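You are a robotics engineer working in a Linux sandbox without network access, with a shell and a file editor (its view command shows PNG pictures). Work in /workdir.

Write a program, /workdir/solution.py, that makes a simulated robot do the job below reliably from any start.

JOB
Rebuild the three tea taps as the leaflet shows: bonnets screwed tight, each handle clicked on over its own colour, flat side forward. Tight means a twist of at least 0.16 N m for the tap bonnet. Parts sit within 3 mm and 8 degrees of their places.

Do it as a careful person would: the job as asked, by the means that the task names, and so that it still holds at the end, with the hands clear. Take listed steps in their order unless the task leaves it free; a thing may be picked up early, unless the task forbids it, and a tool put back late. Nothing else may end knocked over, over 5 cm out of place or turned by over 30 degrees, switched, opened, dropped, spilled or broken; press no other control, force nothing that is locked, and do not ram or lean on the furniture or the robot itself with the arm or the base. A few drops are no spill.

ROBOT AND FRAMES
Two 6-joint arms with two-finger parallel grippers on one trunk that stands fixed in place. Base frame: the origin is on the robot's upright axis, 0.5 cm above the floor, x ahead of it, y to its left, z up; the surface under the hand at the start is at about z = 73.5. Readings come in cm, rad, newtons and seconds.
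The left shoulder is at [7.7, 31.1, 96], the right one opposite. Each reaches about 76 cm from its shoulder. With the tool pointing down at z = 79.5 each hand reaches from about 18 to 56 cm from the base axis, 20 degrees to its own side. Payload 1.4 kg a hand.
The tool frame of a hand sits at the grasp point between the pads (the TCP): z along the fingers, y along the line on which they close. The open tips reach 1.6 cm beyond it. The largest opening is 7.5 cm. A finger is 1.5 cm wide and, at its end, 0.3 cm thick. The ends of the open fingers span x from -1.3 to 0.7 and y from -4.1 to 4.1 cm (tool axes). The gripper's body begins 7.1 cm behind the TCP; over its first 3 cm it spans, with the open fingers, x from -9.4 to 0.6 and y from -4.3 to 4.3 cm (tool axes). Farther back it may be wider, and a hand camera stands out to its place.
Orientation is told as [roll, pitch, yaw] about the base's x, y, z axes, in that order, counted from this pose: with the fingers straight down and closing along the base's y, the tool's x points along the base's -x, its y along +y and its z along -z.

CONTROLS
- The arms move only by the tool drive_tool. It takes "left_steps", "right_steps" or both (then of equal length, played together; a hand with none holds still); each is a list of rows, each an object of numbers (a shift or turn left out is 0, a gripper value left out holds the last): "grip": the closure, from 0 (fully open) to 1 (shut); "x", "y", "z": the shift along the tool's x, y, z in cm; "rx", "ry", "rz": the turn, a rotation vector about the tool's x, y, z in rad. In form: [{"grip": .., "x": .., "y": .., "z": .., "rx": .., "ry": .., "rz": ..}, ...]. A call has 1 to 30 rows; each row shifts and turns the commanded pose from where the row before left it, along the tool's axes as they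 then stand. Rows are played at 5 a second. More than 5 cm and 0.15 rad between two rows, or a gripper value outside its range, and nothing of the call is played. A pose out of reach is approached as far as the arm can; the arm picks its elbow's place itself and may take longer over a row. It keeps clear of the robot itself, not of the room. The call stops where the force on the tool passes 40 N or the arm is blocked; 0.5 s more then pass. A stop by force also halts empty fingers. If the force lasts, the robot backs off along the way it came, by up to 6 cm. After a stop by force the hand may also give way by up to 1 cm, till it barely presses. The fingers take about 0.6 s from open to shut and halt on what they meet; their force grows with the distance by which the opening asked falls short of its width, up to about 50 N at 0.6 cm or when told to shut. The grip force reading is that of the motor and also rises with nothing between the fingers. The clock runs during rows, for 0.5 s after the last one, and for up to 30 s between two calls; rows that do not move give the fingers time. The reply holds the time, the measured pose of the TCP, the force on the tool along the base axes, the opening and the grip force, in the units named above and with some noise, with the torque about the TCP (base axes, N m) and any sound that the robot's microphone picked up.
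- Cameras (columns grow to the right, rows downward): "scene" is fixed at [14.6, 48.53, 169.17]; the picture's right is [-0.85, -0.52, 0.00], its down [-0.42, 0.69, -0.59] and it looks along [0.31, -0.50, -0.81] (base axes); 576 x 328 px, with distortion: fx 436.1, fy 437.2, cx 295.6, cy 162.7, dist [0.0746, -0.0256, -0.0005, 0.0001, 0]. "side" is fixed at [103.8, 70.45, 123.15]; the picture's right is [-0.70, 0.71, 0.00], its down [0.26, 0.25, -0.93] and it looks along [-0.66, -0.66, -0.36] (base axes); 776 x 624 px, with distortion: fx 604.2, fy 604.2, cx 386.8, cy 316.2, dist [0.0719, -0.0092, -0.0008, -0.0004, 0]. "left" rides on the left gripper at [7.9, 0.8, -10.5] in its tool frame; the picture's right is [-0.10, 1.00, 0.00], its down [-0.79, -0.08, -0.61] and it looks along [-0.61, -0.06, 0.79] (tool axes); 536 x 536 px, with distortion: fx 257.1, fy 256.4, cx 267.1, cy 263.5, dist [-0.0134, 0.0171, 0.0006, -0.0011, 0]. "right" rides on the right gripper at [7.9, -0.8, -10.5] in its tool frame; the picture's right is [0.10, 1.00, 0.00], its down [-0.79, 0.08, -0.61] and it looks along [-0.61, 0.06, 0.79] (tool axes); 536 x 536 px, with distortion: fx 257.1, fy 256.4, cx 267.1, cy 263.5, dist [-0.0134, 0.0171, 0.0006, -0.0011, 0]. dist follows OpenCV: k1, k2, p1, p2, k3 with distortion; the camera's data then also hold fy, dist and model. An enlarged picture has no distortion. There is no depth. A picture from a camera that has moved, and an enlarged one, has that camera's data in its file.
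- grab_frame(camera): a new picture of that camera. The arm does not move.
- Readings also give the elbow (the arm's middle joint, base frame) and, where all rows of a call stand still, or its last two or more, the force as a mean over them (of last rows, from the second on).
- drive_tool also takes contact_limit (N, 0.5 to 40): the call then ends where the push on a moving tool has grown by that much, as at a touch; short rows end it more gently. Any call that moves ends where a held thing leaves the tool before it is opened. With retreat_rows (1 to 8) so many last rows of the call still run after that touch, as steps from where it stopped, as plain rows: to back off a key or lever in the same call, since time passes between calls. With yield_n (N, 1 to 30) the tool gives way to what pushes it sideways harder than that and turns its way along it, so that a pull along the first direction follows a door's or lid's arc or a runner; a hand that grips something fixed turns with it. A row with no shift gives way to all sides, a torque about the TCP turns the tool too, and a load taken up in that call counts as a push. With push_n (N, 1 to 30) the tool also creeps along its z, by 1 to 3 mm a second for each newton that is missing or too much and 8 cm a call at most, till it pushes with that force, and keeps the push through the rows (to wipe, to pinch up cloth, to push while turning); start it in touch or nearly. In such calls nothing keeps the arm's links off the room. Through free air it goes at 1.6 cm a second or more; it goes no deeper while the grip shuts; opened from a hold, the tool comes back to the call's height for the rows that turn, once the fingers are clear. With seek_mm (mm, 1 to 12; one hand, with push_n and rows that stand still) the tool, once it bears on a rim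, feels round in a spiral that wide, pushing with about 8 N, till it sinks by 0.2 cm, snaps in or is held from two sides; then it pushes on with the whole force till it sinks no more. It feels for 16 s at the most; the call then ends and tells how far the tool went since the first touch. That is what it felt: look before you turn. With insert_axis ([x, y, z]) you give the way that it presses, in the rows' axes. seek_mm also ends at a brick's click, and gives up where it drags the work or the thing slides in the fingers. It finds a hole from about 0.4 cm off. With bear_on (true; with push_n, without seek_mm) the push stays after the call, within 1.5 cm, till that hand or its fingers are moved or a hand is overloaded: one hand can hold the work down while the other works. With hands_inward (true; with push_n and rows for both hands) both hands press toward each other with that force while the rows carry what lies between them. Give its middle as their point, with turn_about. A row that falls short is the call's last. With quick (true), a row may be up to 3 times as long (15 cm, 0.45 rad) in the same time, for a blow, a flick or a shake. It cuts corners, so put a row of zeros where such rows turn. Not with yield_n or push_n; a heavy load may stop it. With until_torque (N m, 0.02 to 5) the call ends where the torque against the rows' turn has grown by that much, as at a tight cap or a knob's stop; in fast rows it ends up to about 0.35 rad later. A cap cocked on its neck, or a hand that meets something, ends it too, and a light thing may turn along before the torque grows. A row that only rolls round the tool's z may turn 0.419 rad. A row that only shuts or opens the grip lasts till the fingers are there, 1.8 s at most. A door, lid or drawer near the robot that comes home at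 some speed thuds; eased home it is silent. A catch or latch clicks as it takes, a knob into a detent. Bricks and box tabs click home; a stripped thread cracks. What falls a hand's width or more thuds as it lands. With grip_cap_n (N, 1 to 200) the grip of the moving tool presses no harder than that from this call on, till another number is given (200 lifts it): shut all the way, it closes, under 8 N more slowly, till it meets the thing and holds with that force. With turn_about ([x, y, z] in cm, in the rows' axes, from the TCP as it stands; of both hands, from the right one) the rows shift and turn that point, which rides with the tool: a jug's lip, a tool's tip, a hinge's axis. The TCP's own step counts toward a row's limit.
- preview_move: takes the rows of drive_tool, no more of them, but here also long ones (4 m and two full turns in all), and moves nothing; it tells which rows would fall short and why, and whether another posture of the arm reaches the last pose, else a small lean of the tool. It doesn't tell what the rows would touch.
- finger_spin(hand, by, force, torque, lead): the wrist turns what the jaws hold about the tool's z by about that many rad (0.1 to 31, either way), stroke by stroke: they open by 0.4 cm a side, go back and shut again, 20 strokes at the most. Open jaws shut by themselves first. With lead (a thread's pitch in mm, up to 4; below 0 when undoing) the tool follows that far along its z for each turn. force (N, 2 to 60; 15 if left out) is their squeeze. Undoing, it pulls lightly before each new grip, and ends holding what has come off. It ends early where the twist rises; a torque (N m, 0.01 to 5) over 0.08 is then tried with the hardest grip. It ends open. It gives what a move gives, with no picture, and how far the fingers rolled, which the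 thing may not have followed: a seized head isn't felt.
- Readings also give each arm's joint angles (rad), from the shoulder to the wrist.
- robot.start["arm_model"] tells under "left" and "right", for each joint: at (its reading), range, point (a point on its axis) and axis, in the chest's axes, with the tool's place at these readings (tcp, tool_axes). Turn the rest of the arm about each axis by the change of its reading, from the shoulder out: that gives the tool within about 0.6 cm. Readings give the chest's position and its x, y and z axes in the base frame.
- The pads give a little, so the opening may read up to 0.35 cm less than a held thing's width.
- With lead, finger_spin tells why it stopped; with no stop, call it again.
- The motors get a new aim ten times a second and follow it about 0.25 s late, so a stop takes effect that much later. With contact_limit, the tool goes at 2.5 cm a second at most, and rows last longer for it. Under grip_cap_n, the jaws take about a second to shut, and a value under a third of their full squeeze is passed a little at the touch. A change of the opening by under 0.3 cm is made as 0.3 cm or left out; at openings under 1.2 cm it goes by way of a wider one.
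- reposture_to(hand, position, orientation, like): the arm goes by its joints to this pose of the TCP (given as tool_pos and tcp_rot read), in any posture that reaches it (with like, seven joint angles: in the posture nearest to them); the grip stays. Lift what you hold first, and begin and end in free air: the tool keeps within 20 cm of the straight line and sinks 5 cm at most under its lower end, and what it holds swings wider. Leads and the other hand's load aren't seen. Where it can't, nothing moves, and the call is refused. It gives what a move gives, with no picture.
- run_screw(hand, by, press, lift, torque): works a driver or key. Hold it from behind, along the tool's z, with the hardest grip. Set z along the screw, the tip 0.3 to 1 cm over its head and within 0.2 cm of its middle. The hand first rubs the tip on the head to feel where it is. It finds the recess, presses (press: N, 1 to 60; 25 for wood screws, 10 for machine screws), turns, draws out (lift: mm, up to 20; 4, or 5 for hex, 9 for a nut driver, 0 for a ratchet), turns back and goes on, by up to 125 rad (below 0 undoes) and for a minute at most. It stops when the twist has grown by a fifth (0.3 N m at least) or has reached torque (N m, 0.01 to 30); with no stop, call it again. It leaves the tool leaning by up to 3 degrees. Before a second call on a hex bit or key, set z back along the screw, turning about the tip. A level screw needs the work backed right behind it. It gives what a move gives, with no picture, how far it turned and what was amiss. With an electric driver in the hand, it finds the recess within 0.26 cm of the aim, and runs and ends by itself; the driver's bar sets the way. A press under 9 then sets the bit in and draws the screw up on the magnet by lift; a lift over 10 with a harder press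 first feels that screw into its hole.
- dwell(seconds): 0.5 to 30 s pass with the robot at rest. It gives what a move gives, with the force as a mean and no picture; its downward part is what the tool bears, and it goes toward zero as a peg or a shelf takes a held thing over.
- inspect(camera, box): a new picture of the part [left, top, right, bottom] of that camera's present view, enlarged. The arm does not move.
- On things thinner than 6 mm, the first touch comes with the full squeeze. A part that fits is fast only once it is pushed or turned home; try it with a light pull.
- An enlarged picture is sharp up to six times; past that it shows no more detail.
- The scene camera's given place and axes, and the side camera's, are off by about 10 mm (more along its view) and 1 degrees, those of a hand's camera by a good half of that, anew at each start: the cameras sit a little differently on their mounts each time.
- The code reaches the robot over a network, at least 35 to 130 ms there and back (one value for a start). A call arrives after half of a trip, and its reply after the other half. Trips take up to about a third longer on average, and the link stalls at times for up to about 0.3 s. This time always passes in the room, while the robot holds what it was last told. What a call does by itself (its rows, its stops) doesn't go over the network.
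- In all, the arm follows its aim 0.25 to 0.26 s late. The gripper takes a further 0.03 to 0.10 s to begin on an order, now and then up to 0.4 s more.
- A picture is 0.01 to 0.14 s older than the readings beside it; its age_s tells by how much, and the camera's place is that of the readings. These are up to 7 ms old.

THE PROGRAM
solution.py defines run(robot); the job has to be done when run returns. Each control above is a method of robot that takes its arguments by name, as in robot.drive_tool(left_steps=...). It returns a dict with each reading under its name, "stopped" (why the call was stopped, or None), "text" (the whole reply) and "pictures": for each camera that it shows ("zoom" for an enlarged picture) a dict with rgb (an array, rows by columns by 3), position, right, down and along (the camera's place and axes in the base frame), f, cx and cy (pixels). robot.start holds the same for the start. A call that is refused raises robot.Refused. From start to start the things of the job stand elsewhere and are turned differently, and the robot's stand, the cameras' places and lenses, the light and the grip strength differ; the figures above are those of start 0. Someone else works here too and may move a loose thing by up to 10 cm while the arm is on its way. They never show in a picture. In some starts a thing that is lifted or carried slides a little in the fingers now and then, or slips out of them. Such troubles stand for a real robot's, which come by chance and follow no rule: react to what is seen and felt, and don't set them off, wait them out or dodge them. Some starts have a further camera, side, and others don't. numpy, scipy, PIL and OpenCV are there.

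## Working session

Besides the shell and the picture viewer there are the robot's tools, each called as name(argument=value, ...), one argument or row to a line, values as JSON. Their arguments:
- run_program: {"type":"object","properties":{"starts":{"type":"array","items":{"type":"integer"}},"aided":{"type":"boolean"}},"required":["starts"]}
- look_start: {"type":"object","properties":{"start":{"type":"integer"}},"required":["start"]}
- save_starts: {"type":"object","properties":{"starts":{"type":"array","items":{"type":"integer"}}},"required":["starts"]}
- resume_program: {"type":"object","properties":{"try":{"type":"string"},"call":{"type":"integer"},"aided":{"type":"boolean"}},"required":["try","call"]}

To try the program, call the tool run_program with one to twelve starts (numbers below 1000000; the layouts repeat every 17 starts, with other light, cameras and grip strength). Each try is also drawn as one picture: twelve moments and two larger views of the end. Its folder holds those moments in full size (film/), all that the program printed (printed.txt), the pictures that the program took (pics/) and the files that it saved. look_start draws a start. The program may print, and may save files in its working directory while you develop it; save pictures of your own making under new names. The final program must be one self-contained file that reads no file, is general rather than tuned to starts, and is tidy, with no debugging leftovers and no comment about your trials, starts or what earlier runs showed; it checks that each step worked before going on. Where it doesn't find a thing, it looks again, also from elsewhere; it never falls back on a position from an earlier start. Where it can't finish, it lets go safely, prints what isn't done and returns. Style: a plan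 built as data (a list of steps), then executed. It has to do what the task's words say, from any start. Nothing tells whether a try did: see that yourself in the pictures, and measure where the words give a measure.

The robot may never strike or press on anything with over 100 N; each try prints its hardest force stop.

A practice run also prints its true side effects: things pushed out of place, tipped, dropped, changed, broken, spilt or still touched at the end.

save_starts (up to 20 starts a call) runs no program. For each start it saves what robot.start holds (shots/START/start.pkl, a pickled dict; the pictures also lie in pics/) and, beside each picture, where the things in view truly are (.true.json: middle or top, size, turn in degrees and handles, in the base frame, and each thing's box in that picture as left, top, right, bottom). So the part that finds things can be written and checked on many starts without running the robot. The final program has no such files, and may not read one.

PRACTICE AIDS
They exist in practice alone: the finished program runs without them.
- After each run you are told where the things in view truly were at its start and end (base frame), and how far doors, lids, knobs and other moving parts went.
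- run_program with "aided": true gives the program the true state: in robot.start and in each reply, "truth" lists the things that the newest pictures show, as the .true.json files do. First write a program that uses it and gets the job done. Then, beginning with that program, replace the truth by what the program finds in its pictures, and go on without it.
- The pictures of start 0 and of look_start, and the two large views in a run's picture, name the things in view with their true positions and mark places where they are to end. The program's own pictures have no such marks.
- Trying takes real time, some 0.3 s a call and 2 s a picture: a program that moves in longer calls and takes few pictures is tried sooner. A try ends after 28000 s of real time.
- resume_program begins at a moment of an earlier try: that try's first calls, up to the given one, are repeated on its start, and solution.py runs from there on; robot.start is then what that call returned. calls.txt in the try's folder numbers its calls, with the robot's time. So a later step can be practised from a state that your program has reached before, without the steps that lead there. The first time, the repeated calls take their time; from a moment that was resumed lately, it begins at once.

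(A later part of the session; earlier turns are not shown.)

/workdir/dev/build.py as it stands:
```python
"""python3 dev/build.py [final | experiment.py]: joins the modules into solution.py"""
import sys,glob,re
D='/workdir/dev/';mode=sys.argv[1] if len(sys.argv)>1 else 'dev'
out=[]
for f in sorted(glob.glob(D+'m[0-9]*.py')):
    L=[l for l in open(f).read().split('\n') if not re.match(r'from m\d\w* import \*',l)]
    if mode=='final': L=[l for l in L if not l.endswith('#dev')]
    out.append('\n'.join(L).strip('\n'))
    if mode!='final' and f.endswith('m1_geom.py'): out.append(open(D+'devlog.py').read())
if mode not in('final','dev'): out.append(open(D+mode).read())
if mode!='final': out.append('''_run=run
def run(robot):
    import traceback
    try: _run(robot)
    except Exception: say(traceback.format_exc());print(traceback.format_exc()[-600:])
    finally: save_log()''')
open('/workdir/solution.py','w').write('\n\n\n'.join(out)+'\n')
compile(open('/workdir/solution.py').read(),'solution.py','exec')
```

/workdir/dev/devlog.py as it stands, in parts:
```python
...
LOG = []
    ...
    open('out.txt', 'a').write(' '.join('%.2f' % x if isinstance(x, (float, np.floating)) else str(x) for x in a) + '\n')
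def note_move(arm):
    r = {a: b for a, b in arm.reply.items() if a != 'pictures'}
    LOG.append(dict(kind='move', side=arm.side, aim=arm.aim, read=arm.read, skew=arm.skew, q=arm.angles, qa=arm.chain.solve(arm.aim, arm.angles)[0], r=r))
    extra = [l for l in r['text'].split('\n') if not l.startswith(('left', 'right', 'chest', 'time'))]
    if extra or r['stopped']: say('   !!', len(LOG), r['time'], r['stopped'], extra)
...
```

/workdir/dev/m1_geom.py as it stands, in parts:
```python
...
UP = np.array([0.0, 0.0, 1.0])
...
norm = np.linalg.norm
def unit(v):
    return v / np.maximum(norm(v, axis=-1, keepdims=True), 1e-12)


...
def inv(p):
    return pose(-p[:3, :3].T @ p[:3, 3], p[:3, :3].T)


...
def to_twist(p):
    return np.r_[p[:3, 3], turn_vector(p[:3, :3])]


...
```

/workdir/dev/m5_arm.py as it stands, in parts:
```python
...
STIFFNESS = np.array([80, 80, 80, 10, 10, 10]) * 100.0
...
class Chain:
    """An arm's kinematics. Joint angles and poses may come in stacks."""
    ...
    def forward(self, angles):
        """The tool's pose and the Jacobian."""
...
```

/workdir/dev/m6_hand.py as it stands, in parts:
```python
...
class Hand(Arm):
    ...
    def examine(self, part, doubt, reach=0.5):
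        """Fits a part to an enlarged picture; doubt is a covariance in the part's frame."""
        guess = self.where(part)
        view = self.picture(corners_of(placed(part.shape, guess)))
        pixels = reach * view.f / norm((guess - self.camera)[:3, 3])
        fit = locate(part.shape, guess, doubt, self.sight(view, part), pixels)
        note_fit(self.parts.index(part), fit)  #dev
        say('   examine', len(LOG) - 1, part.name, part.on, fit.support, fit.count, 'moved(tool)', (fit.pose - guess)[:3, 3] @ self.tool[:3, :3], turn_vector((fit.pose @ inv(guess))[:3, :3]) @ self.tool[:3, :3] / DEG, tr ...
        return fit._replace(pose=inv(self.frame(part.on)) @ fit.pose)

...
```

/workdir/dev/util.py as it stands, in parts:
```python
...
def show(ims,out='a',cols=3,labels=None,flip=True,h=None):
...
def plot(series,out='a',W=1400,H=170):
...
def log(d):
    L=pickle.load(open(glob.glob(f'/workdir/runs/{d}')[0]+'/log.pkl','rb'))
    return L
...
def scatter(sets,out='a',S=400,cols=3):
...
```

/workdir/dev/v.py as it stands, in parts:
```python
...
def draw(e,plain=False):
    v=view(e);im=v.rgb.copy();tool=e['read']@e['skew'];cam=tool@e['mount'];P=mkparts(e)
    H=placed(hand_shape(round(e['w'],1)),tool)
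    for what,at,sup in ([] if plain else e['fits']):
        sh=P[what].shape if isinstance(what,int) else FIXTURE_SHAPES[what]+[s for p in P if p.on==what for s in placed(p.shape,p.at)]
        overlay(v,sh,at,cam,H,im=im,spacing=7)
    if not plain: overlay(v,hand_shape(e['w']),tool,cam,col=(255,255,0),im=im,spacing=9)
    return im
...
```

```bash
cd /workdir && sed -n '/PICK bonnet/,$p' runs/010_start17/out.txt | grep -vE "pattern|look|servo" | sed 's/  */ /g;s/moved(tool)//;s/ d \[.*//'; grep -hE '!!|Error' runs/010_start{0,34}/out.txt | cut -c1-150
```

```text
PICK bonnet tilt 23.00 yaw -40.00 19.77 0.01 0.00
 examine 150 bonnet peg board 0.48 411  [ 0.04 -0.01 -0.08] [-0.05 0.07 0.02] TRUE [53.4, -31.9, 76.1] tilt 0 yaw -61.0
 closed 4.10 24.80 170.10 [-0.06 -0.19 -0.08]
 examine 179 bonnet right 0.56 348  [ 0.01 -0.01 0. ] [ 0.26 -0.22 -0.11] TRUE [53.4, -32.0, 76.1] tilt 0 yaw -61.0
 examine 181 bonnet right 0.44 457  [ 0.02 -0.02 -0.01] [ 0.27 -0.1 -0.11] TRUE [53.2, -32.0, 78.4] tilt 0 yaw -61.0
 examine 184 bonnet right 0.45 455  [ 0.01 -0.03 -0. ] [ 0.5 -0.11 -0.21] TRUE [50.2, -3.6, 91.9] tilt 1 yaw -32.0
 examine 225 bonnet right 0.49 458  [ 0.02 0.01 -0.02] [-0.14 0.2 0.06] TRUE [50.4, -3.7, 87.2] tilt 0 yaw -31.0
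 lower 226 [0.13 0.03 3.14] [ 0.2 0.5 -0.2] 4.10
 lower 227 [ 0. -0.05 2.97] [-1.8 -1. -0.3] 4.10
 lower 228 [-0.02 -0.01 2.67] [-2.1 -1.5 -1.1] 4.10
 lower 229 [0.12 0.01 2.36] [-1.6 -0.9 0.4] 4.10
 lower 230 [0.06 0.03 2.31] [ 1. -0.2 0.7] 4.10
 lower 231 [-0.45 -0.28 1.3 ] [-3.9 -1.3 0.4] 4.11
 lower 232 [0.08 0.05 1.27] [0.9 0.5 0.8] 4.10
 lower 233 [ 0.03 -0.06 0.86] [ 0. -0.4 1.1] 4.11
 lower 234 [ 0.03 -0.02 0.87] [ 1.2 -1.4 1.7] 4.10
 lower 235 [ 0.02 -0.02 0.83] [2. 0.4 4.5] 4.10
 lower 236 [ 0.01 -0.05 0.79] [-3. -2.2 5.3] 4.10
 examine 238 bonnet right 0.43 398  [ 0.01 0.01 -0. ] [-0.12 0.35 0.05] TRUE [50.3, -3.7, 84.7] tilt 0 yaw -31.0
 lowered False [-0.03 -0.01 9.41]
 turn [-0.08 -0.01 9.46] [-0.2 -0.4 1.5] [-0.14 0.04 0.08]
 turn [-0.08 -0.06 9.43] [-1.8 -0.5 1.5] [-0.29 -0.01 0.06]
 turn [-0.09 -0.05 9.45] [-1.3 -0.4 2.8] [-0.17 0.04 0.04]
 turn [-0.11 -0.1 9.44] [-0.9 -0.2 1.8] [-0.38 0.12 0.05]
 examine 243 bonnet right 0.47 396  [ 0.02 -0. -0.02] [ 0.25 0.81 -0.1 ] TRUE [50.3, -3.7, 84.7] tilt 0 yaw -65.0
 examine 248 bonnet stand 0.51 454  [ 0.04 -0.01 0.04] [ 0.19 0.46 -0.08] TRUE [50.3, -3.7, 84.7] tilt 0 yaw -66.0
 now at [-0.02 -0.01 9.39]
tilt 13.00 [-25. 90.] 24
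tilt 18.00 [-40. 105.] 30
tilt 23.00 [-45. 110.] 32
tilt 28.00 [-45. 110.] 32
tilt 33.00 [-45. 110.] 32
tilt 38.00 [-50. 110.] 33
tilt 43.00 [-45. 110.] 32
 examine 255 bonnet stand 0.52 500  [ 0.01 -0.02 -0.01] [ 0.54 -0.22 -0.13] TRUE [50.3, -3.7, 84.7] tilt 0 yaw -66.0
STROKE 0 [-0. -0.02 9.39] 0.09
 tw 62.50 lag 0.45 tz 0.01 [0.01 0. 0.2 ] [3.7 0.7 3.6] 4.11
 tw 47.50 lag 0.36 tz 0.05 [ 0.06 -0.05 0.18] [2.4 1.4 2.6] 4.11
 tw 32.50 lag 0.21 tz 0.03 [ 0.05 -0.1 0.13] [-3.3 -2. 0.4] 4.11
 tw 17.50 lag 0.09 tz 0.05 [ 0.05 -0.14 0.11] [-2.5 -0.5 1.4] 4.11
 tw 2.50 lag 0.48 tz 0.07 [ 0. -0.12 0.12] [2.8 0.8 2.4] 4.11
 tw -12.50 lag 0.38 tz 0.09 [-0.01 -0.23 0.05] [-1.1 0. 2.1] 4.11
 examine 271 bonnet stand 0.48 495  [0.01 0. 0.05] [-0.04 -0.03 0.01] TRUE [50.3, -3.7, 84.6] tilt 0 yaw -155.0
STROKE 1 [-0. -0.02 9.34] 0.07
 tw 62.50 lag 0.30 tz 0.06 [ 0.03 -0.09 0.14] [1.9 0.9 1.1] 4.11
 tw 47.50 lag 0.25 tz 0.02 [ 0.15 -0.28 0.15] [4.6 2. 3.3] 4.11
 tw 32.50 lag 0.63 tz 0.06 [ 0.06 -0.17 0.1 ] [2.7 0.6 3.7] 4.11
 tw 17.50 lag 0.37 tz 0.05 [ 0.13 -0.31 0.09] [3.1 0.9 3.1] 4.11
 tw 2.50 lag 0.30 tz 0.07 [-0.01 -0.17 0.06] [3.2 1.3 3.6] 4.11
 tw -12.50 lag 0.26 tz 0.06 [ 0.03 -0.29 -0.02] [-2. -1.5 4.2] 4.11
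 examine 288 bonnet stand 0.51 491  [ 0.02 -0. 0.06] [ 0.05 0.05 -0.01] TRUE [50.3, -3.7, 84.5] tilt 0 yaw 116.0
STROKE 2 [-0. -0.03 9.28] 0.10
 tw 62.50 lag 0.15 tz 0.05 [ 0.12 -0.2 0.17] [4. 1.6 4.4] 4.13
 tw 47.50 lag 0.50 tz 0.06 [ 0.08 -0.15 0.13] [3.3 0.4 3.3] 4.11
 tw 32.50 lag 0.23 tz 0.05 [ 0.12 -0.24 0.11] [3.1 2.8 4.4] 4.13
 tw 17.50 lag 0.32 tz 0.07 [ 0.12 -0.23 0.06] [3.3 1.7 5. ] 4.13
 tw 2.50 lag 0.54 tz 0.08 [ 0.11 -0.34 -0.05] [-2.6 -1. 2.1] 4.13
 tw -12.50 lag 0.56 tz 0.06 [ 0.04 -0.25 -0.07] [-1.6 -0.4 1.4] 4.13
 examine 303 bonnet stand 0.49 490  [0.01 0.01 0.09] [-0.18 0.06 0.04] TRUE [50.3, -3.7, 84.4] tilt 0 yaw 27.0
STROKE 3 [-0.01 -0.02 9.2 ] 0.09
 tw 62.50 lag 0.13 tz 0.06 [ 0.04 -0.25 0.16] [-0.9 -1.6 2.8] 4.13
 tw 47.50 lag 0.50 tz 0.03 [-0.01 -0.08 0.12] [ 0.3 -0.1 3. ] 4.13
 tw 32.50 lag 0.26 tz 0.06 [ 0.04 -0.22 0.08] [-2.6 -2.1 2.6] 4.13
 tw 17.50 lag 0.34 tz 0.07 [ 0.07 -0.3 0.1 ] [0.9 1.7 2.6] 4.13
 tw 2.50 lag 0.53 tz 0.07 [-0.05 -0.17 0.04] [-0.4 -0.7 2.4] 4.13
 tw -12.50 lag 0.48 tz 0.04 [ 0.01 -0.35 0. ] [-0.2 0.6 2.7] 4.15
 examine 318 bonnet stand 0.48 490  [0.02 0. 0.08] [ 0.01 0.08 -0. ] TRUE [50.3, -3.7, 84.4] tilt 0 yaw -62.0
STROKE 4 [-0.01 -0.02 9.11] 0.15
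 tw 62.50 lag 0.42 tz 0.09 [ 0.08 -0.05 0.25] [2.2 0.7 4.4] 4.11
 tw 47.50 lag 0.57 tz 0.07 [ 0.14 -0.17 0.19] [0.9 0.3 0.5] 4.11
 tw 32.50 lag 0.15 tz 0.05 [ 0.16 -0.16 0.21] [4.2 1. 3.9] 4.11
 tw 17.50 lag 0.14 tz 0.04 [ 0.17 -0.23 0.17] [1.4 0.3 0.7] 4.11
 tw 2.50 lag 0.54 tz 0.06 [ 0.12 -0.25 0.14] [2.8 1.3 4.4] 4.11
 tw -12.50 lag 0.54 tz 0.08 [ 0.08 -0.3 0.07] [-2. -0.6 2.4] 4.11
 examine 331 bonnet stand 0.46 490  [ 0.01 -0.01 0.07] [-0.03 -0.16 0.01] TRUE [50.3, -3.7, 84.3] tilt 0 yaw -151.0
STROKE 5 [-0. -0.01 9.04] 0.10
 tw 62.50 lag 0.20 tz 0.06 [ 0.09 -0.07 0.15] [-1.6 -2.2 1.3] 4.11
 tw 47.50 lag 0.08 tz 0.08 [ 0.13 -0.1 0.17] [4.4 0.5 3.5] 4.11
 tw 32.50 lag 0.52 tz 0.07 [ 0.16 -0.18 0.12] [2.6 2. 4. ] 4.11
 tw 17.50 lag 0.30 tz 0.04 [ 0.12 -0.14 0.09] [3.2 1.9 4.1] 4.11
 tw 2.50 lag 0.32 tz 0.09 [ 0.1 -0.22 0.03] [-1.5 -2.1 2.5] 4.11
 tw -12.50 lag 0.16 tz 0.10 [ 0.12 -0.34 -0.04] [-4.2 -3.7 2.1] 4.13
 examine 345 bonnet stand 0.50 491  [0.03 0. 0.06] [ 0.02 0. -0. ] TRUE [50.3, -3.7, 84.2] tilt 0 yaw 120.0
STROKE 6 [-0.01 -0.02 8.98] 0.09
 tw 62.50 lag 0.12 tz 0.04 [ 0.07 -0.04 0.03] [3.2 1.4 2.6] 4.13
 tw 47.50 lag 0.30 tz 0.05 [ 0.17 -0.23 -0.01] [1.6 0.3 2.3] 4.13
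 tw 32.50 lag 0.35 tz 0.03 [ 0.19 -0.27 -0.04] [ 0.4 -0.3 2.9] 4.13
 tw 17.50 lag 0.63 tz 0.07 [ 0.18 -0.23 -0.08] [-1.4 -1.2 1.9] 4.13
 tw 2.50 lag 0.51 tz 0.07 [ 0.17 -0.32 -0.09] [1.5 1.2 4.1] 4.13
 tw -12.50 lag 0.76 tz 0.05 [ 0.08 -0.28 -0.15] [-1.8 -2.7 3.6] 4.13
 examine 359 bonnet stand 0.51 490  [0.02 0. 0.07] [ 0.04 0.09 -0.01] TRUE [50.3, -3.7, 84.1] tilt 0 yaw 31.0
STROKE 7 [-0.02 -0.03 8.91] 0.08
 tw 62.50 lag 0.55 tz 0.07 [ 0.16 -0.07 0.38] [4.2 1.1 3.4] 4.13
 tw 47.50 lag 0.42 tz 0.07 [ 0.25 -0.21 0.33] [-2.4 -1. -0.1] 4.13
 tw 32.50 lag 1.12 tz 0.20 [ 0.18 -0.17 0.31] [-0.6 -1.3 3.5] 4.13
 tw 17.50 lag 1.60 tz 0.28 [ 0.36 -0.26 0.27] [4.4 0. 3.6] 4.13
 tw 2.50 lag 1.03 tz 0.10 [-0.01 -0.25 0.19] [-0.5 -1.3 1.7] 4.10
 tw -12.50 lag 1.63 tz 0.26 [-0.01 -0.35 0.08] [-1.6 -1.5 2.8] 4.11
 examine 372 bonnet stand 0.53 496  [ 0.05 -0.04 0.03] [ 0.21 0.02 -0.05] TRUE [50.3, -3.7, 84.1] tilt 0 yaw -22.0
STROKE 8 [ 0.01 -0.08 8.87] 0.20
 tw 62.50 lag 1.30 tz 0.15 [ 0.31 0.03 -0.19] [2.2 0.6 3.7] 4.17
 tw 47.50 lag 1.15 tz 0.19 [ 0.38 0.06 -0.4 ] [3.5 1. 2.9] 4.03
 tw 32.50 lag 1.75 tz 0.21 [ 0.85 0.16 -0.36] [4.5 0.2 2.8] 4.11
 tw 17.50 lag 0.07 tz 0.03 [ 1.46 0.23 -0.33] [5. 1.6 1.9] 3.88
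 tw 2.50 lag 0.40 tz 0.17 [ 1.81 -0.07 -0.37] [ 0.2 -1.2 -1.3] 3.59
 !! 381 399.90 stopped in row 3 (right hand): the held thing left the tool; the commanded pose is now the measured one ['stopped in row 3 (right hand): the held thing left the tool; the commanded pose is now the measured one']
 tw -12.50 lag -0.21 tz -0.01 [ 2.64 -0.74 -0.19] [3.8 2.1 1. ] 2.31
 examine 394 bonnet stand 0.53 489  [-0.03 0.02 0.05] [-0.18 -0.18 0.04] TRUE [50.3, -3.7, 84.1] tilt 0 yaw -26.0
STROKE 9 [ 0. -0.03 8.83] 0.09
 tw 62.50 lag 1.75 tz 0.23 [0.17 0.08 0.09] [3.3 1. 2.2] 4.17
 tw 47.50 lag 0.29 tz 0.01 [ 0.36 0.18 -0.06] [-0.2 -0.8 2. ] 4.05
 tw 32.50 lag 1.65 tz 0.25 [ 0.57 0.34 -0.1 ] [5.1 2.6 2.2] 4.11
 tw 17.50 lag 0.64 tz 0.12 [ 1.2 0.27 -0.07] [4.3 2.5 0.6] 3.98
 tw 2.50 lag -0.19 tz 0.09 [ 1.62 0.09 -0.04] [6.3 1.8 0.7] 3.59
 !! 403 427.00 stopped in row 3 (right hand): the held thing left the tool; the commanded pose is now the measured one ['stopped in row 3 (right hand): the held thing left the tool; the commanded pose is now the measured one']
 tw -12.50 lag -1.02 tz -0.01 [ 2.59 -0.58 0.12] [3.4 1.3 1.5] 1.90
 examine 407 bonnet stand 0.38 434  [ 0.03 0.01 -0.02] [-0.03 0.14 0.02] TRUE [50.3, -3.7, 84.1] tilt 0 yaw -30.0
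END [-0.02 -0.01 8.84]
PICK handle tilt 33.00 yaw 0.00 0.00 0.21 0.13
 examine 413 handle peg board 0.58 216  [ 0.01 -0.03 -0.02] [0.99 0.02 1.09] TRUE [64.4, -32.1, 77.8] tilt 0 yaw -61.0
 closed 2.79 39.60 450.00 [-0.11 0.04 -0.32]
 examine 428 handle right 0.55 147  [-0.09 -0.14 0.44] [ 1.91 -2.41 0.16] TRUE [64.4, -32.1, 77.8] tilt 1 yaw -61.0
 examine 430 handle right 0.42 209  [-0.06 -0.07 0.06] [-0.22 0.69 -0.54] TRUE [64.3, -32.1, 79.8] tilt 1 yaw -61.0
 examine 433 handle right 0.66 201  [-0.07 -0.08 0.03] [ 0.36 -0.95 -0.65] TRUE [50.1, -3.6, 94.2] tilt 1 yaw -90.0
 examine 443 handle right 0.63 202  [ 0. -0. 0.] [-0.03 0.11 -0.15] TRUE [50.3, -3.7, 90.4] tilt 1 yaw -91.0
 lower 444 [0. 0.09 2.15] [1.2 1.8 1.3] 2.79
 lower 445 [-0. 0.06 1.72] [2.7 1.6 1.2] 2.79
 lower 446 [-0.01 0.03 1.32] [1.2 0.5 0.6] 2.79
 lower 447 [0.07 0.07 1.06] [0.7 1. 0.2] 2.79
 lower 448 [0.09 0.08 0.85] [-1.2 -1.2 2.8] 2.79
 lower 449 [0.11 0.1 0.85] [-0.2 0.9 4.7] 2.79
 lower 450 [0.08 0.07 0.82] [0.9 0.5 5.1] 2.79
 lower 451 [0.07 0.08 0.76] [-0.2 1.1 8.9] 2.79
 examine 453 handle right 0.60 166  [ 0.03 -0.03 -0.01] [0.89 0.5 0.61] TRUE [50.3, -3.7, 88.9] tilt 0 yaw -91.0
 lowered False [ 0.1 -0. 11.92]
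 push 8 [-0.01 0.1 11.89] [-1.3 -0.5 6.9]
 push 12 [-0.04 -0. 11.76] [-1.7 -2. 9.6]
 !! 457 475.00 None ['heard: snap']
 push 16 [-0.22 0.01 11.66] [ 0.2 1. 15.7]
 push 20 [-0.32 -0.1 11.51] [-4.3 -1.3 18.6]
 push 25 [-0.6 -0.22 10.95] [-2.7 -0.6 23.5]
 push 30 [-0.64 -0.24 10.62] [-0.3 1.1 28.4]
 examine 460 handle right 0.70 132  [ 0.01 -0.08 -0.03] [ 0.93 0.1 -0.15] TRUE [50.3, -3.7, 88.8] tilt 0 yaw -91.0
 !! 462 479.20 None ['heard: pop']
 !! 463 480.30 None ['heard: snap']
 examine 465 handle stand 0.64 225  [-0.62 0.03 -0.95] [-0.59 0.05 -1. ] TRUE [50.3, -3.6, 88.8] tilt 0 yaw -90.0
 now at [ 0.07 0.02 11.74]
   !! 457 465.30 stopped in row 3 (right hand): the held thing left the tool; the commanded pose is now the measured one ['stopped in row 3 (right han
   !! 512 514.40 None ['heard: snap']
   !! 6180 5448.00 None ['heard: thud']
   !! 6391 5698.10 stopped in row 3 (right hand): the held thing left the tool; the commanded pose is now the measured one ['stopped in row 3 (right h
   !! 6416 5728.00 stopped in row 3 (right hand): the held thing left the tool; the commanded pose is now the measured one ['stopped in row 3 (right h
   !! 6485 5790.60 None ['heard: snap']
   !! 6490 5794.50 stopped in row 2 (right hand): the force on the tool passed its limit at 124 N (the readings are from after the stop); the commande
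   !! 6491 5795.60 None ['stops so far: 1, the hardest at 124 N']
   !! 6492 5797.50 None ['stops so far: 1, the hardest at 124 N']
```

```bash
cd /workdir
python3 - <<'EOF'
p='/workdir/dev/devlog.py';s=open(p).read()
s=s.replace("def note_move(arm):\n","class Budget(BaseException): pass\ndef note_move(arm):\n    if len(LOG) > 2600: raise Budget()\n")
open(p,'w').write(s)
p='/workdir/dev/build.py';s=open(p).read()
s=s.replace("except Exception:","except (Exception,Budget):")
open(p,'w').write(s)
EOF
F(){ sed 's/  */ /g;s/moved(tool)//;s/ d \[.*//' | cut -c1-170; }
grep -vE "pattern|servo" runs/010_start34/out.txt | sed -n 7,16p | F; echo ...; grep -vE "pattern|servo|look" runs/010_start34/out.txt | grep -B16 "PICK stem" | F;  echo ...; tail -22 runs/010_start34/out.txt | grep -v look | F; tail -12 runs/010_start0/out.txt | grep -v look | F; du -sh runs/010_start34; df -h . | tail -1
```

```text
PICK plug tilt 28.00 yaw -8.04 -26.53 0.02 0.02
 look 10 drain board 0.57 520 shift [-0.03 0.41 -0.03] [-0.69 0.61 0.06]
 look 12 drain board 0.54 499 shift [ 0.02 -0.04 0.01] [-0.08 0.05 0.11]
 examine 13 plug drain board 0.03 252  [ 0.28 0.03 -0.14] [ 0. -0.02 -0. ] TRUE [48.3, 23.9, 75.6] tilt 0 yaw -93.0
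 look 16 drain board 0.54 473 shift [-0.03 0.03 0.03] [ 0.06 -0.11 -0.06]
 look 19 drain board 0.54 468 shift [-0.02 -0.05 -0.03] [-0.03 -0.02 0.05]
 closed 0.00 0.10 29.60 [ 0.06 0.02 -0.05]
 look 24 drain board 0.59 433 shift [-0.01 0.01 -0.02] [0.02 0.1 0.01]
 examine 25 plug left 0.03 173  [-0.01 0.03 -0.02] [-0.44 -0.26 0.24] TRUE [48.3, 23.9, 75.6] tilt 0 yaw -93.0
 examine 27 plug left 0.07 184  [-0.15 -0.06 -0.04] [ 0.12 -0.89 -0.09] TRUE [48.3, 23.9, 75.6] tilt 0 yaw -93.0
...
 examine 6028 plug left 0.37 172  [-0.48 -0.14 -0.19] [ 1.48 0.38 -0.87] TRUE [45.4, 14.5, 75.6] tilt 0 yaw -104.0
 examine 6030 plug left 0.39 180  [-0.59 0.11 -0.07] [-1.1 -0.12 0.64] TRUE [45.5, 14.4, 78.1] tilt 0 yaw -104.0
 examine 6033 plug left 0.39 180  [-0.58 0.11 -0.09] [-1.13 -0.06 0.66] TRUE [50.3, -4.9, 88.0] tilt 1 yaw -104.0
 examine 6050 plug left 0.35 178  [-0.03 -0.02 0.04] [ 0.07 -0.15 0. ] TRUE [50.6, -4.0, 84.3] tilt 2 yaw -103.0
 lower 6051 [-0.06 0.05 0.99] [-0.4 0.2 -0.2] 2.04
 lower 6052 [-0.06 0.06 0.98] [-1.2 -0.1 5.2] 2.04
 lower 6053 [-0.08 0.07 0.9 ] [-2.4 2.8 3.8] 2.04
 lower 6054 [-0.48 0.29 0.4 ] [-0.4 -0.1 2.4] 2.04
 lower 6055 [-0.36 0.31 0.25] [-2.3 1.4 0.7] 2.04
 lower 6056 [-0.41 0.25 0.26] [-0.7 1.5 1.3] 2.04
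 lower 6057 [-0.44 0.27 0.21] [-4.4 2.4 4.7] 2.04
 lower 6058 [-0.43 0.3 0.21] [-0.3 0.7 6.1] 2.04
 examine 6060 plug left 0.38 122  [-0.11 0. -0.03] [-0.08 -5.42 0.06] TRUE [50.2, -3.7, 83.3] tilt 6 yaw -102.0
 lowered False [-0.36 0.24 9.12]
 examine 6065 plug stand 0.62 177  [ 0.08 -0.07 0.18] [ 0.97 -5.11 -0.34] TRUE [50.2, -3.7, 83.3] tilt 6 yaw -102.0
 now at [-0.02 -0.07 8.92]
PICK stem tilt 28.00 yaw -8.22 -36.64 0.02 0.11
...
 lower 6475 [0.08 0.09 1.23] [0.2 1.5 1.4] 2.76
 lower 6476 [ 0.16 -0.01 0.97] [1.9 0.7 3. ] 2.76
 lower 6477 [0.15 0. 0.92] [-1.5 -1.6 5.3] 2.76
 lower 6478 [0.08 0.02 0.87] [1.1 0.2 5.6] 2.76
 lower 6479 [0.06 0.01 0.82] [ 0.9 -0.4 8.5] 2.76
 examine 6481 handle right 0.67 200  [ 0.01 -0. -0.01] [0.09 0.23 0.07] TRUE [50.3, -3.6, 88.6] tilt 0 yaw -91.0
 lowered False [ 0.09 0.03 11.93]
 push 8 [ 0.1 -0.05 11.91] [-0.3 0.3 7.2]
 push 12 [-0.03 -0.06 11.78] [-1. -0.7 10.7]
 !! 6485 5790.60 None ['heard: snap']
 push 16 [-0.24 -0.13 11.59] [-0.9 -1.5 15.2]
 push 20 [-0.37 -0.22 11.45] [-0.4 0.9 20.6]
 push 25 [-0.58 -0.4 10.77] [-1.8 0.3 24.8]
 push 30 [-0.64 -0.38 10.58] [-2.2 -0.1 31.9]
 examine 6488 handle right 0.68 136  [-0.02 -0.03 -0. ] [ 0.32 -0.09 -0.01] TRUE [50.3, -3.7, 88.4] tilt 0 yaw -91.0
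 !! 6490 5794.50 stopped in row 2 (right hand): the force on the tool passed its limit at 124 N (the readings are from after the stop); the commanded pose is now the meas
 !! 6491 5795.60 None ['stops so far: 1, the hardest at 124 N']
 !! 6492 5797.50 None ['stops so far: 1, the hardest at 124 N']
 examine 6493 handle stand 0.66 159  [-0.44 -0.13 -1.2 ] [-0.52 0.37 -1.77] TRUE [50.3, -3.7, 88.4] tilt 0 yaw -91.0
 now at [ 0. 0.01 11.87]
 lowered False [ 0.1 0.02 11.93]
 push 8 [-0. 0.05 11.87] [-2.2 -1.2 5.9]
 push 12 [-0.07 0.01 11.79] [-1.2 -0.1 11.8]
 push 16 [-0.15 -0.02 11.7 ] [ 0.1 -0.3 13.6]
 !! 512 514.40 None ['heard: snap']
 push 20 [-0.38 -0.14 11.48] [-1.7 2.4 21.5]
 push 25 [-0.72 -0.22 10.87] [-3.4 -2.2 24.2]
 push 30 [-0.75 -0.21 10.61] [-1.7 0.5 27.6]
 examine 514 handle right 0.71 144  [-0. -0.05 -0.02] [ 0.43 0.27 -0.25] TRUE [50.3, -3.7, 88.6] tilt 0 yaw -90.0
 examine 519 handle stand 0.68 223  [-0.6 -0.02 -1.05] [ 0.44 -0. -0.01] TRUE [50.3, -3.7, 88.6] tilt 0 yaw -90.0
 now at [-0. -0.01 11.81]
2.1G	runs/010_start34
/dev/vda        252G  4.3G   77G   6% /
```

```bash
cd /workdir && cat > t.py <<'EOF'
import sys;sys.path.insert(0,'dev')
from v import *
L=log('010_start34')
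for i in range(6486,6494):
    e=L[i]
    if e['kind']=='move': r=e['r'];print(i,r['time'],e['read'][:3,3],e['aim'][:3,3],r['right_grip_width'],r['right_gripper_force'],r['right_ft_force'],r['stopped'])
show([draw(L[i]) for i in(10,13,6033,6065,6481,6488,6493,6060)],cols=4,h=360)
pickle.dump(L[:40]+L[6000:],open('runs/010_start34/log.pkl','wb'))
L=log('010_start17')
for i in range(458,465):
    e=L[i]
    if e['kind']=='move': r=e['r'];print(i,r['time'],e['read'][:3,3],e['aim'][:3,3],r['right_grip_width'],r['right_gripper_force'],r['right_ft_force'],r['stopped'])
print(L[457]['r'].keys(), L[456]['r'].get('heard'))
EOF
python3 t.py; rm -rf runs/010_start34/pics
```

```text
6486 5792.4 [49.32 -4.1  90.1 ] [42.204 -7.839 80.324] 2.76 38.8 [-1.8, 0.3, 24.8] None
6487 5793.2 [49.27 -4.07 89.91] [40.193 -8.92  78.128] 2.76 38.5 [-2.2, -0.1, 31.9] None
6489 5794.5 [45.52 -5.48 83.25] [49.538 -3.988 90.006] 4.48 0.1 [-1.5, -0.8, 1.4] stopped in row 2 (right hand): the force on the tool passed its limit at 124 N (the readings are from after the stop); the commanded pose is now the measured one
6490 5795.6 [45.52 -5.48 83.26] [45.52 -5.48 83.25] 4.48 0.0 [-2.3, -0.9, 0.1] None
6491 5797.5 [45.5  -5.78 86.48] [45.922 -5.317 88.037] 4.48 0.1 [-0.7, -0.4, -1.6] None
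458 476.7 [49.33 -4.13 90.25] [42.667 -8.116 80.565] 2.79 39.2 [-2.7, -0.6, 23.5] None
459 477.5 [49.25 -4.17 89.91] [40.599 -9.315 79.018] 2.79 39.9 [-0.3, 1.1, 28.4] None
461 479.2 [48.78 -4.12 89.23] [49.763 -4.164 90.238] 4.49 0.0 [-2.1, -0.9, -0.5] None
462 480.3 [48.78 -4.11 89.25] [49.763 -4.164 90.238] 4.49 0.1 [-0.2, -0.4, -0.5] None
463 482.1 [48.92 -4.02 93.18] [49.321 -4.085 94.362] 4.49 0.1 [-0.3, 0.5, -0.9] None
dict_keys(['stopped', 'text', 'time', 'left_tool_pos', 'left_tcp_rot', 'left_ft_force', 'left_ft_torque', 'left_grip_width', 'left_gripper_force', 'left_joint angles', 'left_elbow', 'right_tool_pos', 'right_tcp_rot', 'right_ft_force', 'right_ft_torque', 'right_grip_width', 'right_gripper_force', 'right_joint angles', 'right_elbow', "right joints allow a turn about the tool's z of", 'chest position', 'chest axes', 'truth']) snap
```

View /workdir/tmp/a.png

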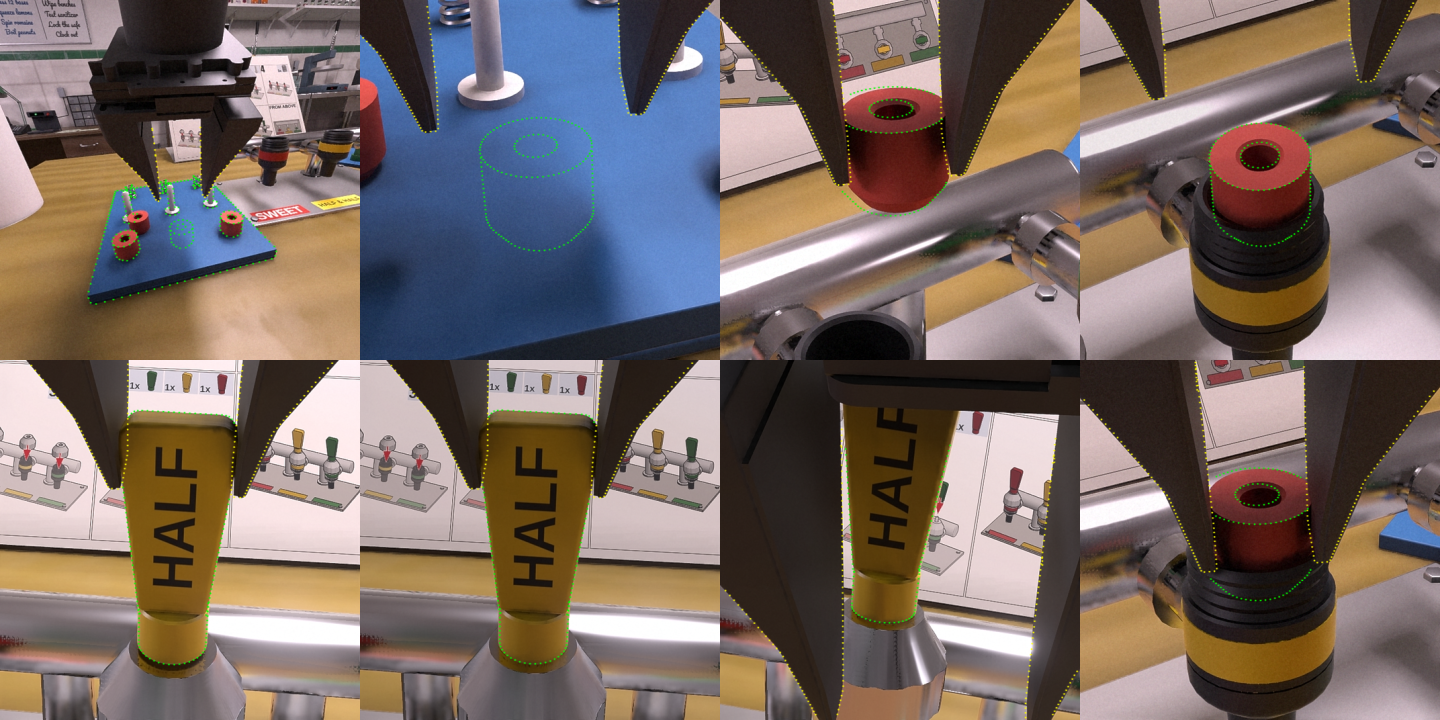

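```bash
cd /workdir
cat > t.py <<'EOF'
import sys;sys.path.insert(0,'dev')
from util import *
S=[[] for j in range(6)]
for side in('left','right'):
  X=[]
  for d in('009_start0','010_start0','010_start17'):
    L=log(d);M=[e for e in L if e['kind']=='move' and e['side']==side]
    q=np.array([e['q'] for e in M])*1e3;a=np.array([e['qa'] for e in M])*1e3
    ok=np.array([abs(e['r'][side+'_ft_force'][2])<3.5 for e in M])[1:]&(abs(np.diff(a,axis=0)).max(1)>.1)
    X.append(np.stack([a[1:]-q[:-1],np.diff(q,axis=0)],-1)[ok][:(999 if side=='left' else 90)])
  X=np.vstack(X)
  for j in range(6): S[j].append(X[:,j].clip(-99,99))
scatter([(s,40) for s in S])
for i in range(186,206):
    e=L[i]
    if e['kind']=='move': print(i,(e['read'][:3,3]*10-[500,-40,880]).round(1),'lag',((e['qa']-p['q'])*1e3).round().astype(int) if i>186 else '','dq',((e['q']-p['q'])*1e3).round().astype(int) if i>186 else '');p=e
EOF
OMP_NUM_THREADS=1 python3 t.py
```

```text
186 [-1.6 -0.5  5.9] lag  dq 
187 [-1.7 -0.6  6.1] lag [ -2  -9 -24  18  -2   4] dq [ 0 -1  0  1  1 -1]
188 [-1.9 -0.6  6. ] lag [ -3  -6 -28  20  -5   6] dq [ 0  1 -2  3 -1  3]
189 [-1.4 -0.8  9.7] lag [ -1 -13 -29  20  -2  -5] dq [  0  -1 -12  12   2   0]
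190 [-2.1  0.3  9.6] lag [-1 -5 -7 -9 -9 -5] dq [ 1  1 -2  2 -5  0]
191 [-0.4  0.4 10.2] lag [ -4 -12  -1 -12   8  -5] dq [ 0  0 -1 -5  5 -1]
193 [-0.1  0.  10.4] lag [ -7 -18   4  -9   4   6] dq [-1 -1  2 -2 -1  1]
194 [ 0.  -0.5  9.9] lag [ -5 -12   1  -5   8   3] dq [-1  0  1 -1 -1 -1]
196 [ 0.  -0.4 10. ] lag [ -6 -17   3  -6   7   8] dq [ 0  0 -1  1  2  6]
197 [ 0.  -0.6 10. ] lag [ -7 -18   6  -9  -1  -9] dq [-1 -1  2 -1 -3 -3]
198 [ 0.9 -1.8 10.1] lag [ -5 -14   2  -5   9  -2] dq [0 0 0 0 8 1]
200 [ 1.6 -0.1 -1.4] lag [ -3   9  58 -69  -9  -6] dq [  1   2  43 -54  -4   0]
201 [ 1.3 -1.4 -3.1] lag [ -5   6  18 -17   5  -7] dq [-1  1  3 -1  1 -3]
202 [-1.  -1.4 -7.2] lag [ -1   1  17 -18   1   2] dq [  2  -2  19 -12  -1   1]
203 [-0.6 -1.9 -7.1] lag [ -7   8 -20  11   3  -3] dq [-1  0 -1  1  0  0]
204 [-0.4 -0.8 -5.3] lag [ -3   8 -22  12   4  -2] dq [ 2  0 -7  5  1  1]
205 [ 2.2 -1.3 -3.2] lag [ -8   8 -13  -1   2  -4] dq [ -4   3 -12   4  -2  -3]
```

View /workdir/tmp/a.png

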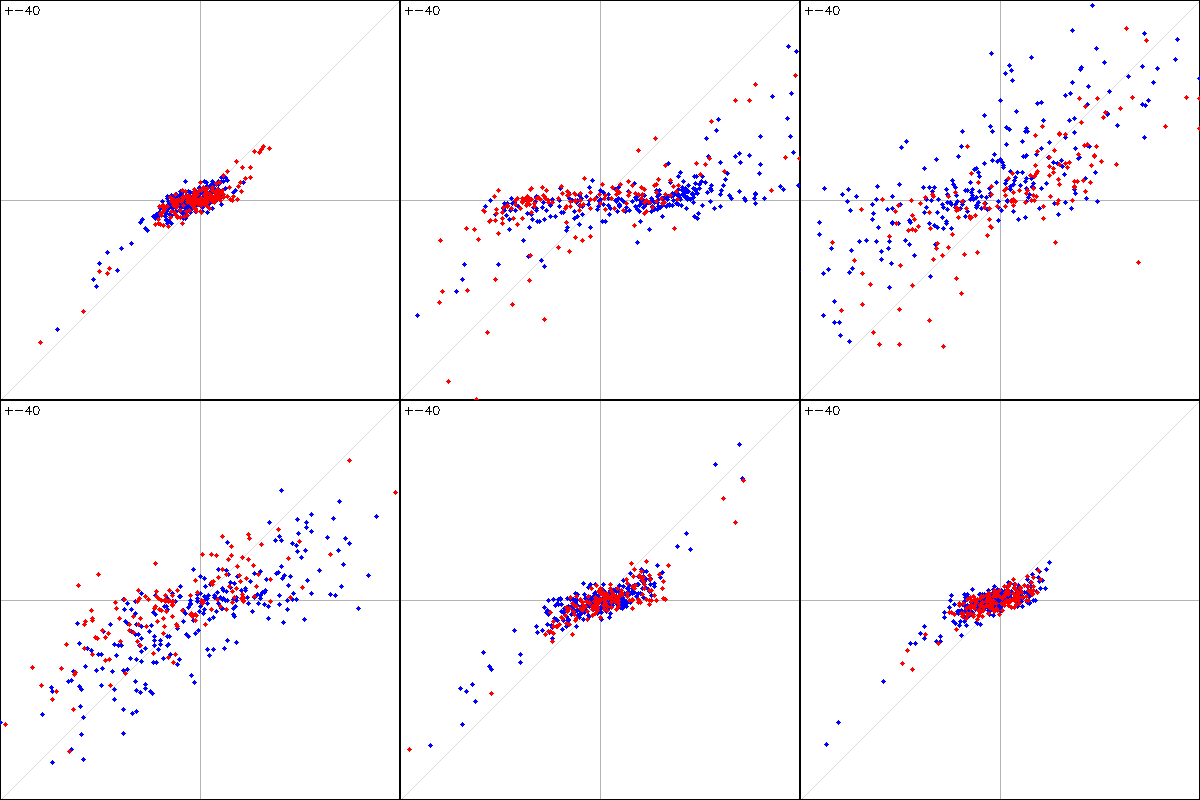

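```bash
cd /workdir && cat > t.py <<'EOF'
import sys;sys.path.insert(0,'dev')
from v import *
from m5_arm import *
st=pickle.load(open('shots/0/start.pkl','rb'));C={s:Chain(st,s) for s in('left','right')}
R=[];P=[]
for d in('009_start0','010_start0'):
 L=log(d)
 for s in C:
  M=[e for e in L if e['kind']=='move' and e['side']==s];c=C[s]
  n=([i for i,e in enumerate(M) if e['r']['stopped']]+[999])[0];M=M[2:min(n,140)]
  q=np.array([e['q'] for e in M]);a=np.array([e['qa'] for e in M])
  w=np.array([np.r_[e['r'].get(s+'_mean force',e['r'][s+'_ft_force']),np.array(e['r'][s+'_ft_torque'])*100] for e in M])
  lag=-np.einsum('nij,ni->nj',c.forward(q)[1],w)/STIFFNESS
  eps=(lag-(a-q))*1e3
  R.append(np.stack([eps[1:],eps[:-1],(a-q)[1:]*1e3,np.diff(a,axis=0).clip(-.03,.03)*1e3,np.diff(q,axis=0)*1e3,lag[1:]*1e3,q[1:]],-1))
  if d=='010_start0': P+=[[eps[:,2],(a-q)[:,2]*1e3],[eps[:,1],(a-q)[:,1]*1e3]]
R=np.vstack(R)
for j in range(6):
    x=R[:,j];print(j,'sd',x[:,0].std().round(1),'corr prev,lag,da',np.corrcoef(x[:,:4].T)[0,1:].round(2))
for lo,hi in((0,.6),(.6,.8),(.8,1.1),(1.1,3)):
    m=(R[:,2,6]>lo)&(R[:,2,6]<hi);print(lo,hi,m.sum(),R[m,:,0].std(0) if m.any() else '')
scatter([([np.c_[R[:,j,5]+R[:,j,4],R[:,j,4]].clip(-99,99)],40) for j in(0,1,2)],out='b',S=330)
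plot(P,H=130,W=990)
show([np.array(Image.open(f'tmp/{k}.png')) for k in 'ab'],cols=1,flip=False)
EOF
OMP_NUM_THREADS=1 python3 t.py
```

```text
0 sd 4.0 corr prev,lag,da [ 0.24 -0.54 -0.19]
1 sd 12.9 corr prev,lag,da [ 0.41 -0.52 -0.54]
2 sd 13.5 corr prev,lag,da [ 0.53 -0.72 -0.11]
3 sd 51.1 corr prev,lag,da [ 0.15 -0.26 -0.4 ]
4 sd 9.8 corr prev,lag,da [ 0.11 -0.33 -0.29]
5 sd 5.4 corr prev,lag,da [ 0.28 -0.51 -0.25]
0 0.6 56 [ 4.815 15.933 21.184 68.846  9.38   8.731]
0.6 0.8 59 [ 3.683 14.156 18.021 59.452  9.871  5.872]
0.8 1.1 118 [ 3.715 13.141 10.322 49.123  9.709  4.631]
1.1 3 183 [ 3.872  9.773  8.919 36.452  9.708  4.228]
```

View /workdir/tmp/a.png

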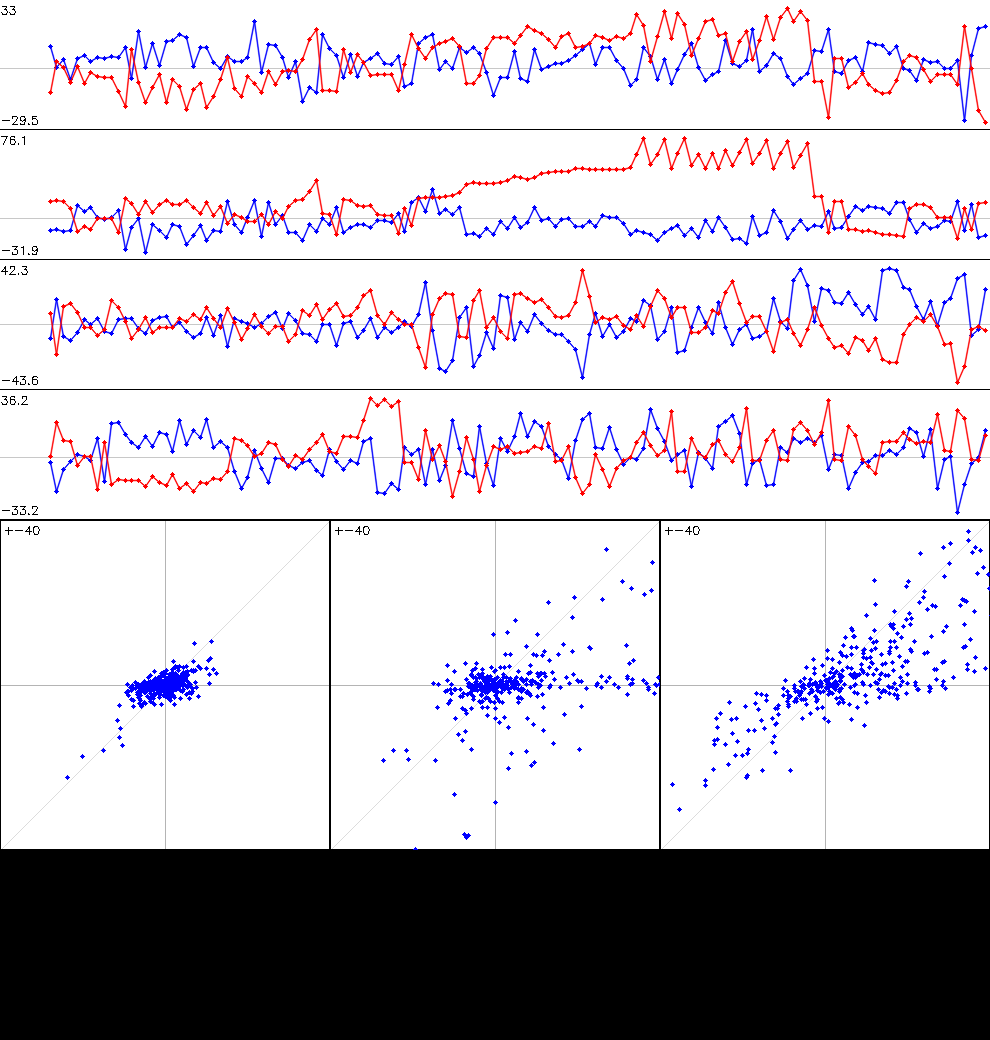

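```bash
cd /workdir && cat > t.py <<'EOF'
import sys;sys.path.insert(0,'dev')
from v import *
from m5_arm import *
st=pickle.load(open('shots/0/start.pkl','rb'));C={s:Chain(st,s) for s in('left','right')}
B=np.array([0,.5,1,1.5,2,2.5,3,4,6])*1e-3
for s in C:
 D=[];PL=[]
 for d in('009_start0','010_start0','010_start17'):
  L=log(d);c=C[s];prev=None;link=None
  for e in L:
    if e['side']!=s: continue
    if e['kind']=='move':
        q=e['q'];link=np.tile(q,(len(B),1)) if link is None else np.clip(link,q-B[:,None],q+B[:,None]);F=e['r'][s+'_ft_force']
    elif e['fits'] and isinstance(e['fits'][0][0],str):
        n,at,_=e['fits'][0];X=inv(at)@e['read']@e['skew']
        if prev and prev[0]==n and norm((e['read']-prev[2])[:3,3])<7 and abs(F[2])<3 and abs(prev[5][2])<3 and norm(to_twist(inv(e['read'])@prev[2])[3:])<.1:
            true=prev[2]@prev[4]@inv(prev[1])@X@inv(prev[4]);J=c.forward(q)[1]
            t=unit(J[:3,0]);D.append([(true-e['read'])[:3,3]@t,(true-e['read'])[:3,3]@np.cross(t,UP),(true-e['read'])[2,3]]);PL.append(((link-q)-prev[3])*(t@J[:3]))
        prev=(n,X,e['read'],link-q,e['skew'],F)
 D=np.array(D);PL=np.array(PL);print(s,len(D),'sd tang,rad,z',D.std(0))
 print('q1',[(D[:,0]-PL[:,k,0]).std().round(3).item() for k in range(len(B))])
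 k=np.argmin([(D[:,0]-PL[:,k,0]).std() for k in range(len(B))])
 print('q5',[(D[:,0]-PL[:,k,0]-PL[:,m,4]).std().round(3).item() for m in range(len(B))])
EOF
OMP_NUM_THREADS=1 python3 t.py;  sed -n '/PICK stem/,/PICK spring/p' runs/010_start0/out.txt | grep -vE "pattern|lower " | sed 's/  */ /g;s/moved(tool)//;s/ d \[.*//'
```

```text
left 60 sd tang,rad,z [0.094 0.04  0.045]
q1 [0.094, 0.079, 0.067, 0.053, 0.043, 0.032, 0.031, 0.048, 0.1]
q5 [0.031, 0.028, 0.026, 0.027, 0.029, 0.032, 0.034, 0.039, 0.051]
right 61 sd tang,rad,z [0.098 0.065 0.06 ]
q1 [0.098, 0.083, 0.074, 0.063, 0.055, 0.054, 0.059, 0.077, 0.11]
q5 [0.054, 0.051, 0.05, 0.05, 0.052, 0.054, 0.055, 0.059, 0.065]
PICK stem tilt 33.00 yaw -8.54 -26.77 0.06 0.06
 look 71 drain board 0.66 501 shift [ 0.02 0.18 -0.05] [ 0.62 0.38 -0.02]
 look 73 drain board 0.65 577 shift [-0.03 -0.1 -0.01] [-0.02 0.03 -0.05]
 servo miss [-0. -0.06 0.04]
 examine 74 stem drain board 0.79 184  [-0.01 -0. -0.01] [-0.03 0.09 0.02] TRUE [51.1, 19.7, 76.3] tilt 0 yaw -89.0
 look 78 drain board 0.64 598 shift [-0.01 -0.03 0. ] [-0.11 -0.05 0.05]
 servo miss [-0.05 -0.03 -0.06]
 closed 0.69 30.00 79.30 [0.08 0.1 0.07]
 look 82 drain board 0.65 591 shift [0.03 0.07 0.01] [-0.01 0.02 -0. ]
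 examine 83 stem left 0.79 121  [ 0.01 -0.03 -0.01] [ 0.13 0.21 -0.09] TRUE [51.1, 19.7, 76.3] tilt 0 yaw -89.0
 examine 85 stem left 0.75 197  [ 0.02 -0.02 -0.03] [-0.03 0.03 0.01] TRUE [50.9, 19.7, 78.6] tilt 0 yaw -90.0
 look 87 stand 0.61 557 shift [-0.02 -0.03 -0.14] [-0.28 -0.29 0.08]
 examine 88 stem left 0.68 200  [ 0.04 -0.02 -0.03] [-0.03 0.1 0.01] TRUE [50.2, -3.6, 89.4] tilt 1 yaw -106.0
 look 97 stand 0.62 652 shift [ 0.03 -0.02 -0.08] [0.02 0.04 0.04]
 servo miss [-0.05 0.07 -0.34]
 look 106 stand 0.61 653 shift [-0.01 0.01 -0.01] [-0.1 0.02 -0.1 ]
 servo miss [-0.06 0.07 -0.33]
 look 115 stand 0.62 653 shift [ 0.02 0.07 -0.04] [0.01 0.1 0.07]
 servo miss [-0.05 0.06 -0.26]
 look 124 stand 0.62 652 shift [0.03 0.03 0.01] [-0.04 0.08 0. ]
 servo miss [-0.06 0.07 -0.25]
 examine 125 stem left 0.64 198  [ 0.02 0. -0.02] [-0.09 0.46 0.06] TRUE [50.3, -3.7, 86.3] tilt 0 yaw -106.0
 look 153 stand 0.63 709 shift [-0.02 0.06 -0.04] [ 0.07 -0.02 0.01]
 examine 154 stem left 0.75 56  [ 0.1 0.02 -0.19] [-0.2 1.83 0.14] TRUE [50.3, -3.7, 84.0] tilt 0 yaw -106.0
 lowered True [-0.08 0.02 9.02]
 look 158 stand 0.59 730 shift [ 0.01 -0.08 0.23] [-0.2 -0.15 0.12]
 examine 159 stem stand 0.70 122  [ 0.01 -0.03 0.03] [-0.04 0.61 0.03] TRUE [50.3, -3.7, 84.1] tilt 0 yaw -106.0
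 now at [-0.01 -0.02 8.99]
PICK spring tilt 28.00 yaw -8.51 -27.00 0.02 0.02
```

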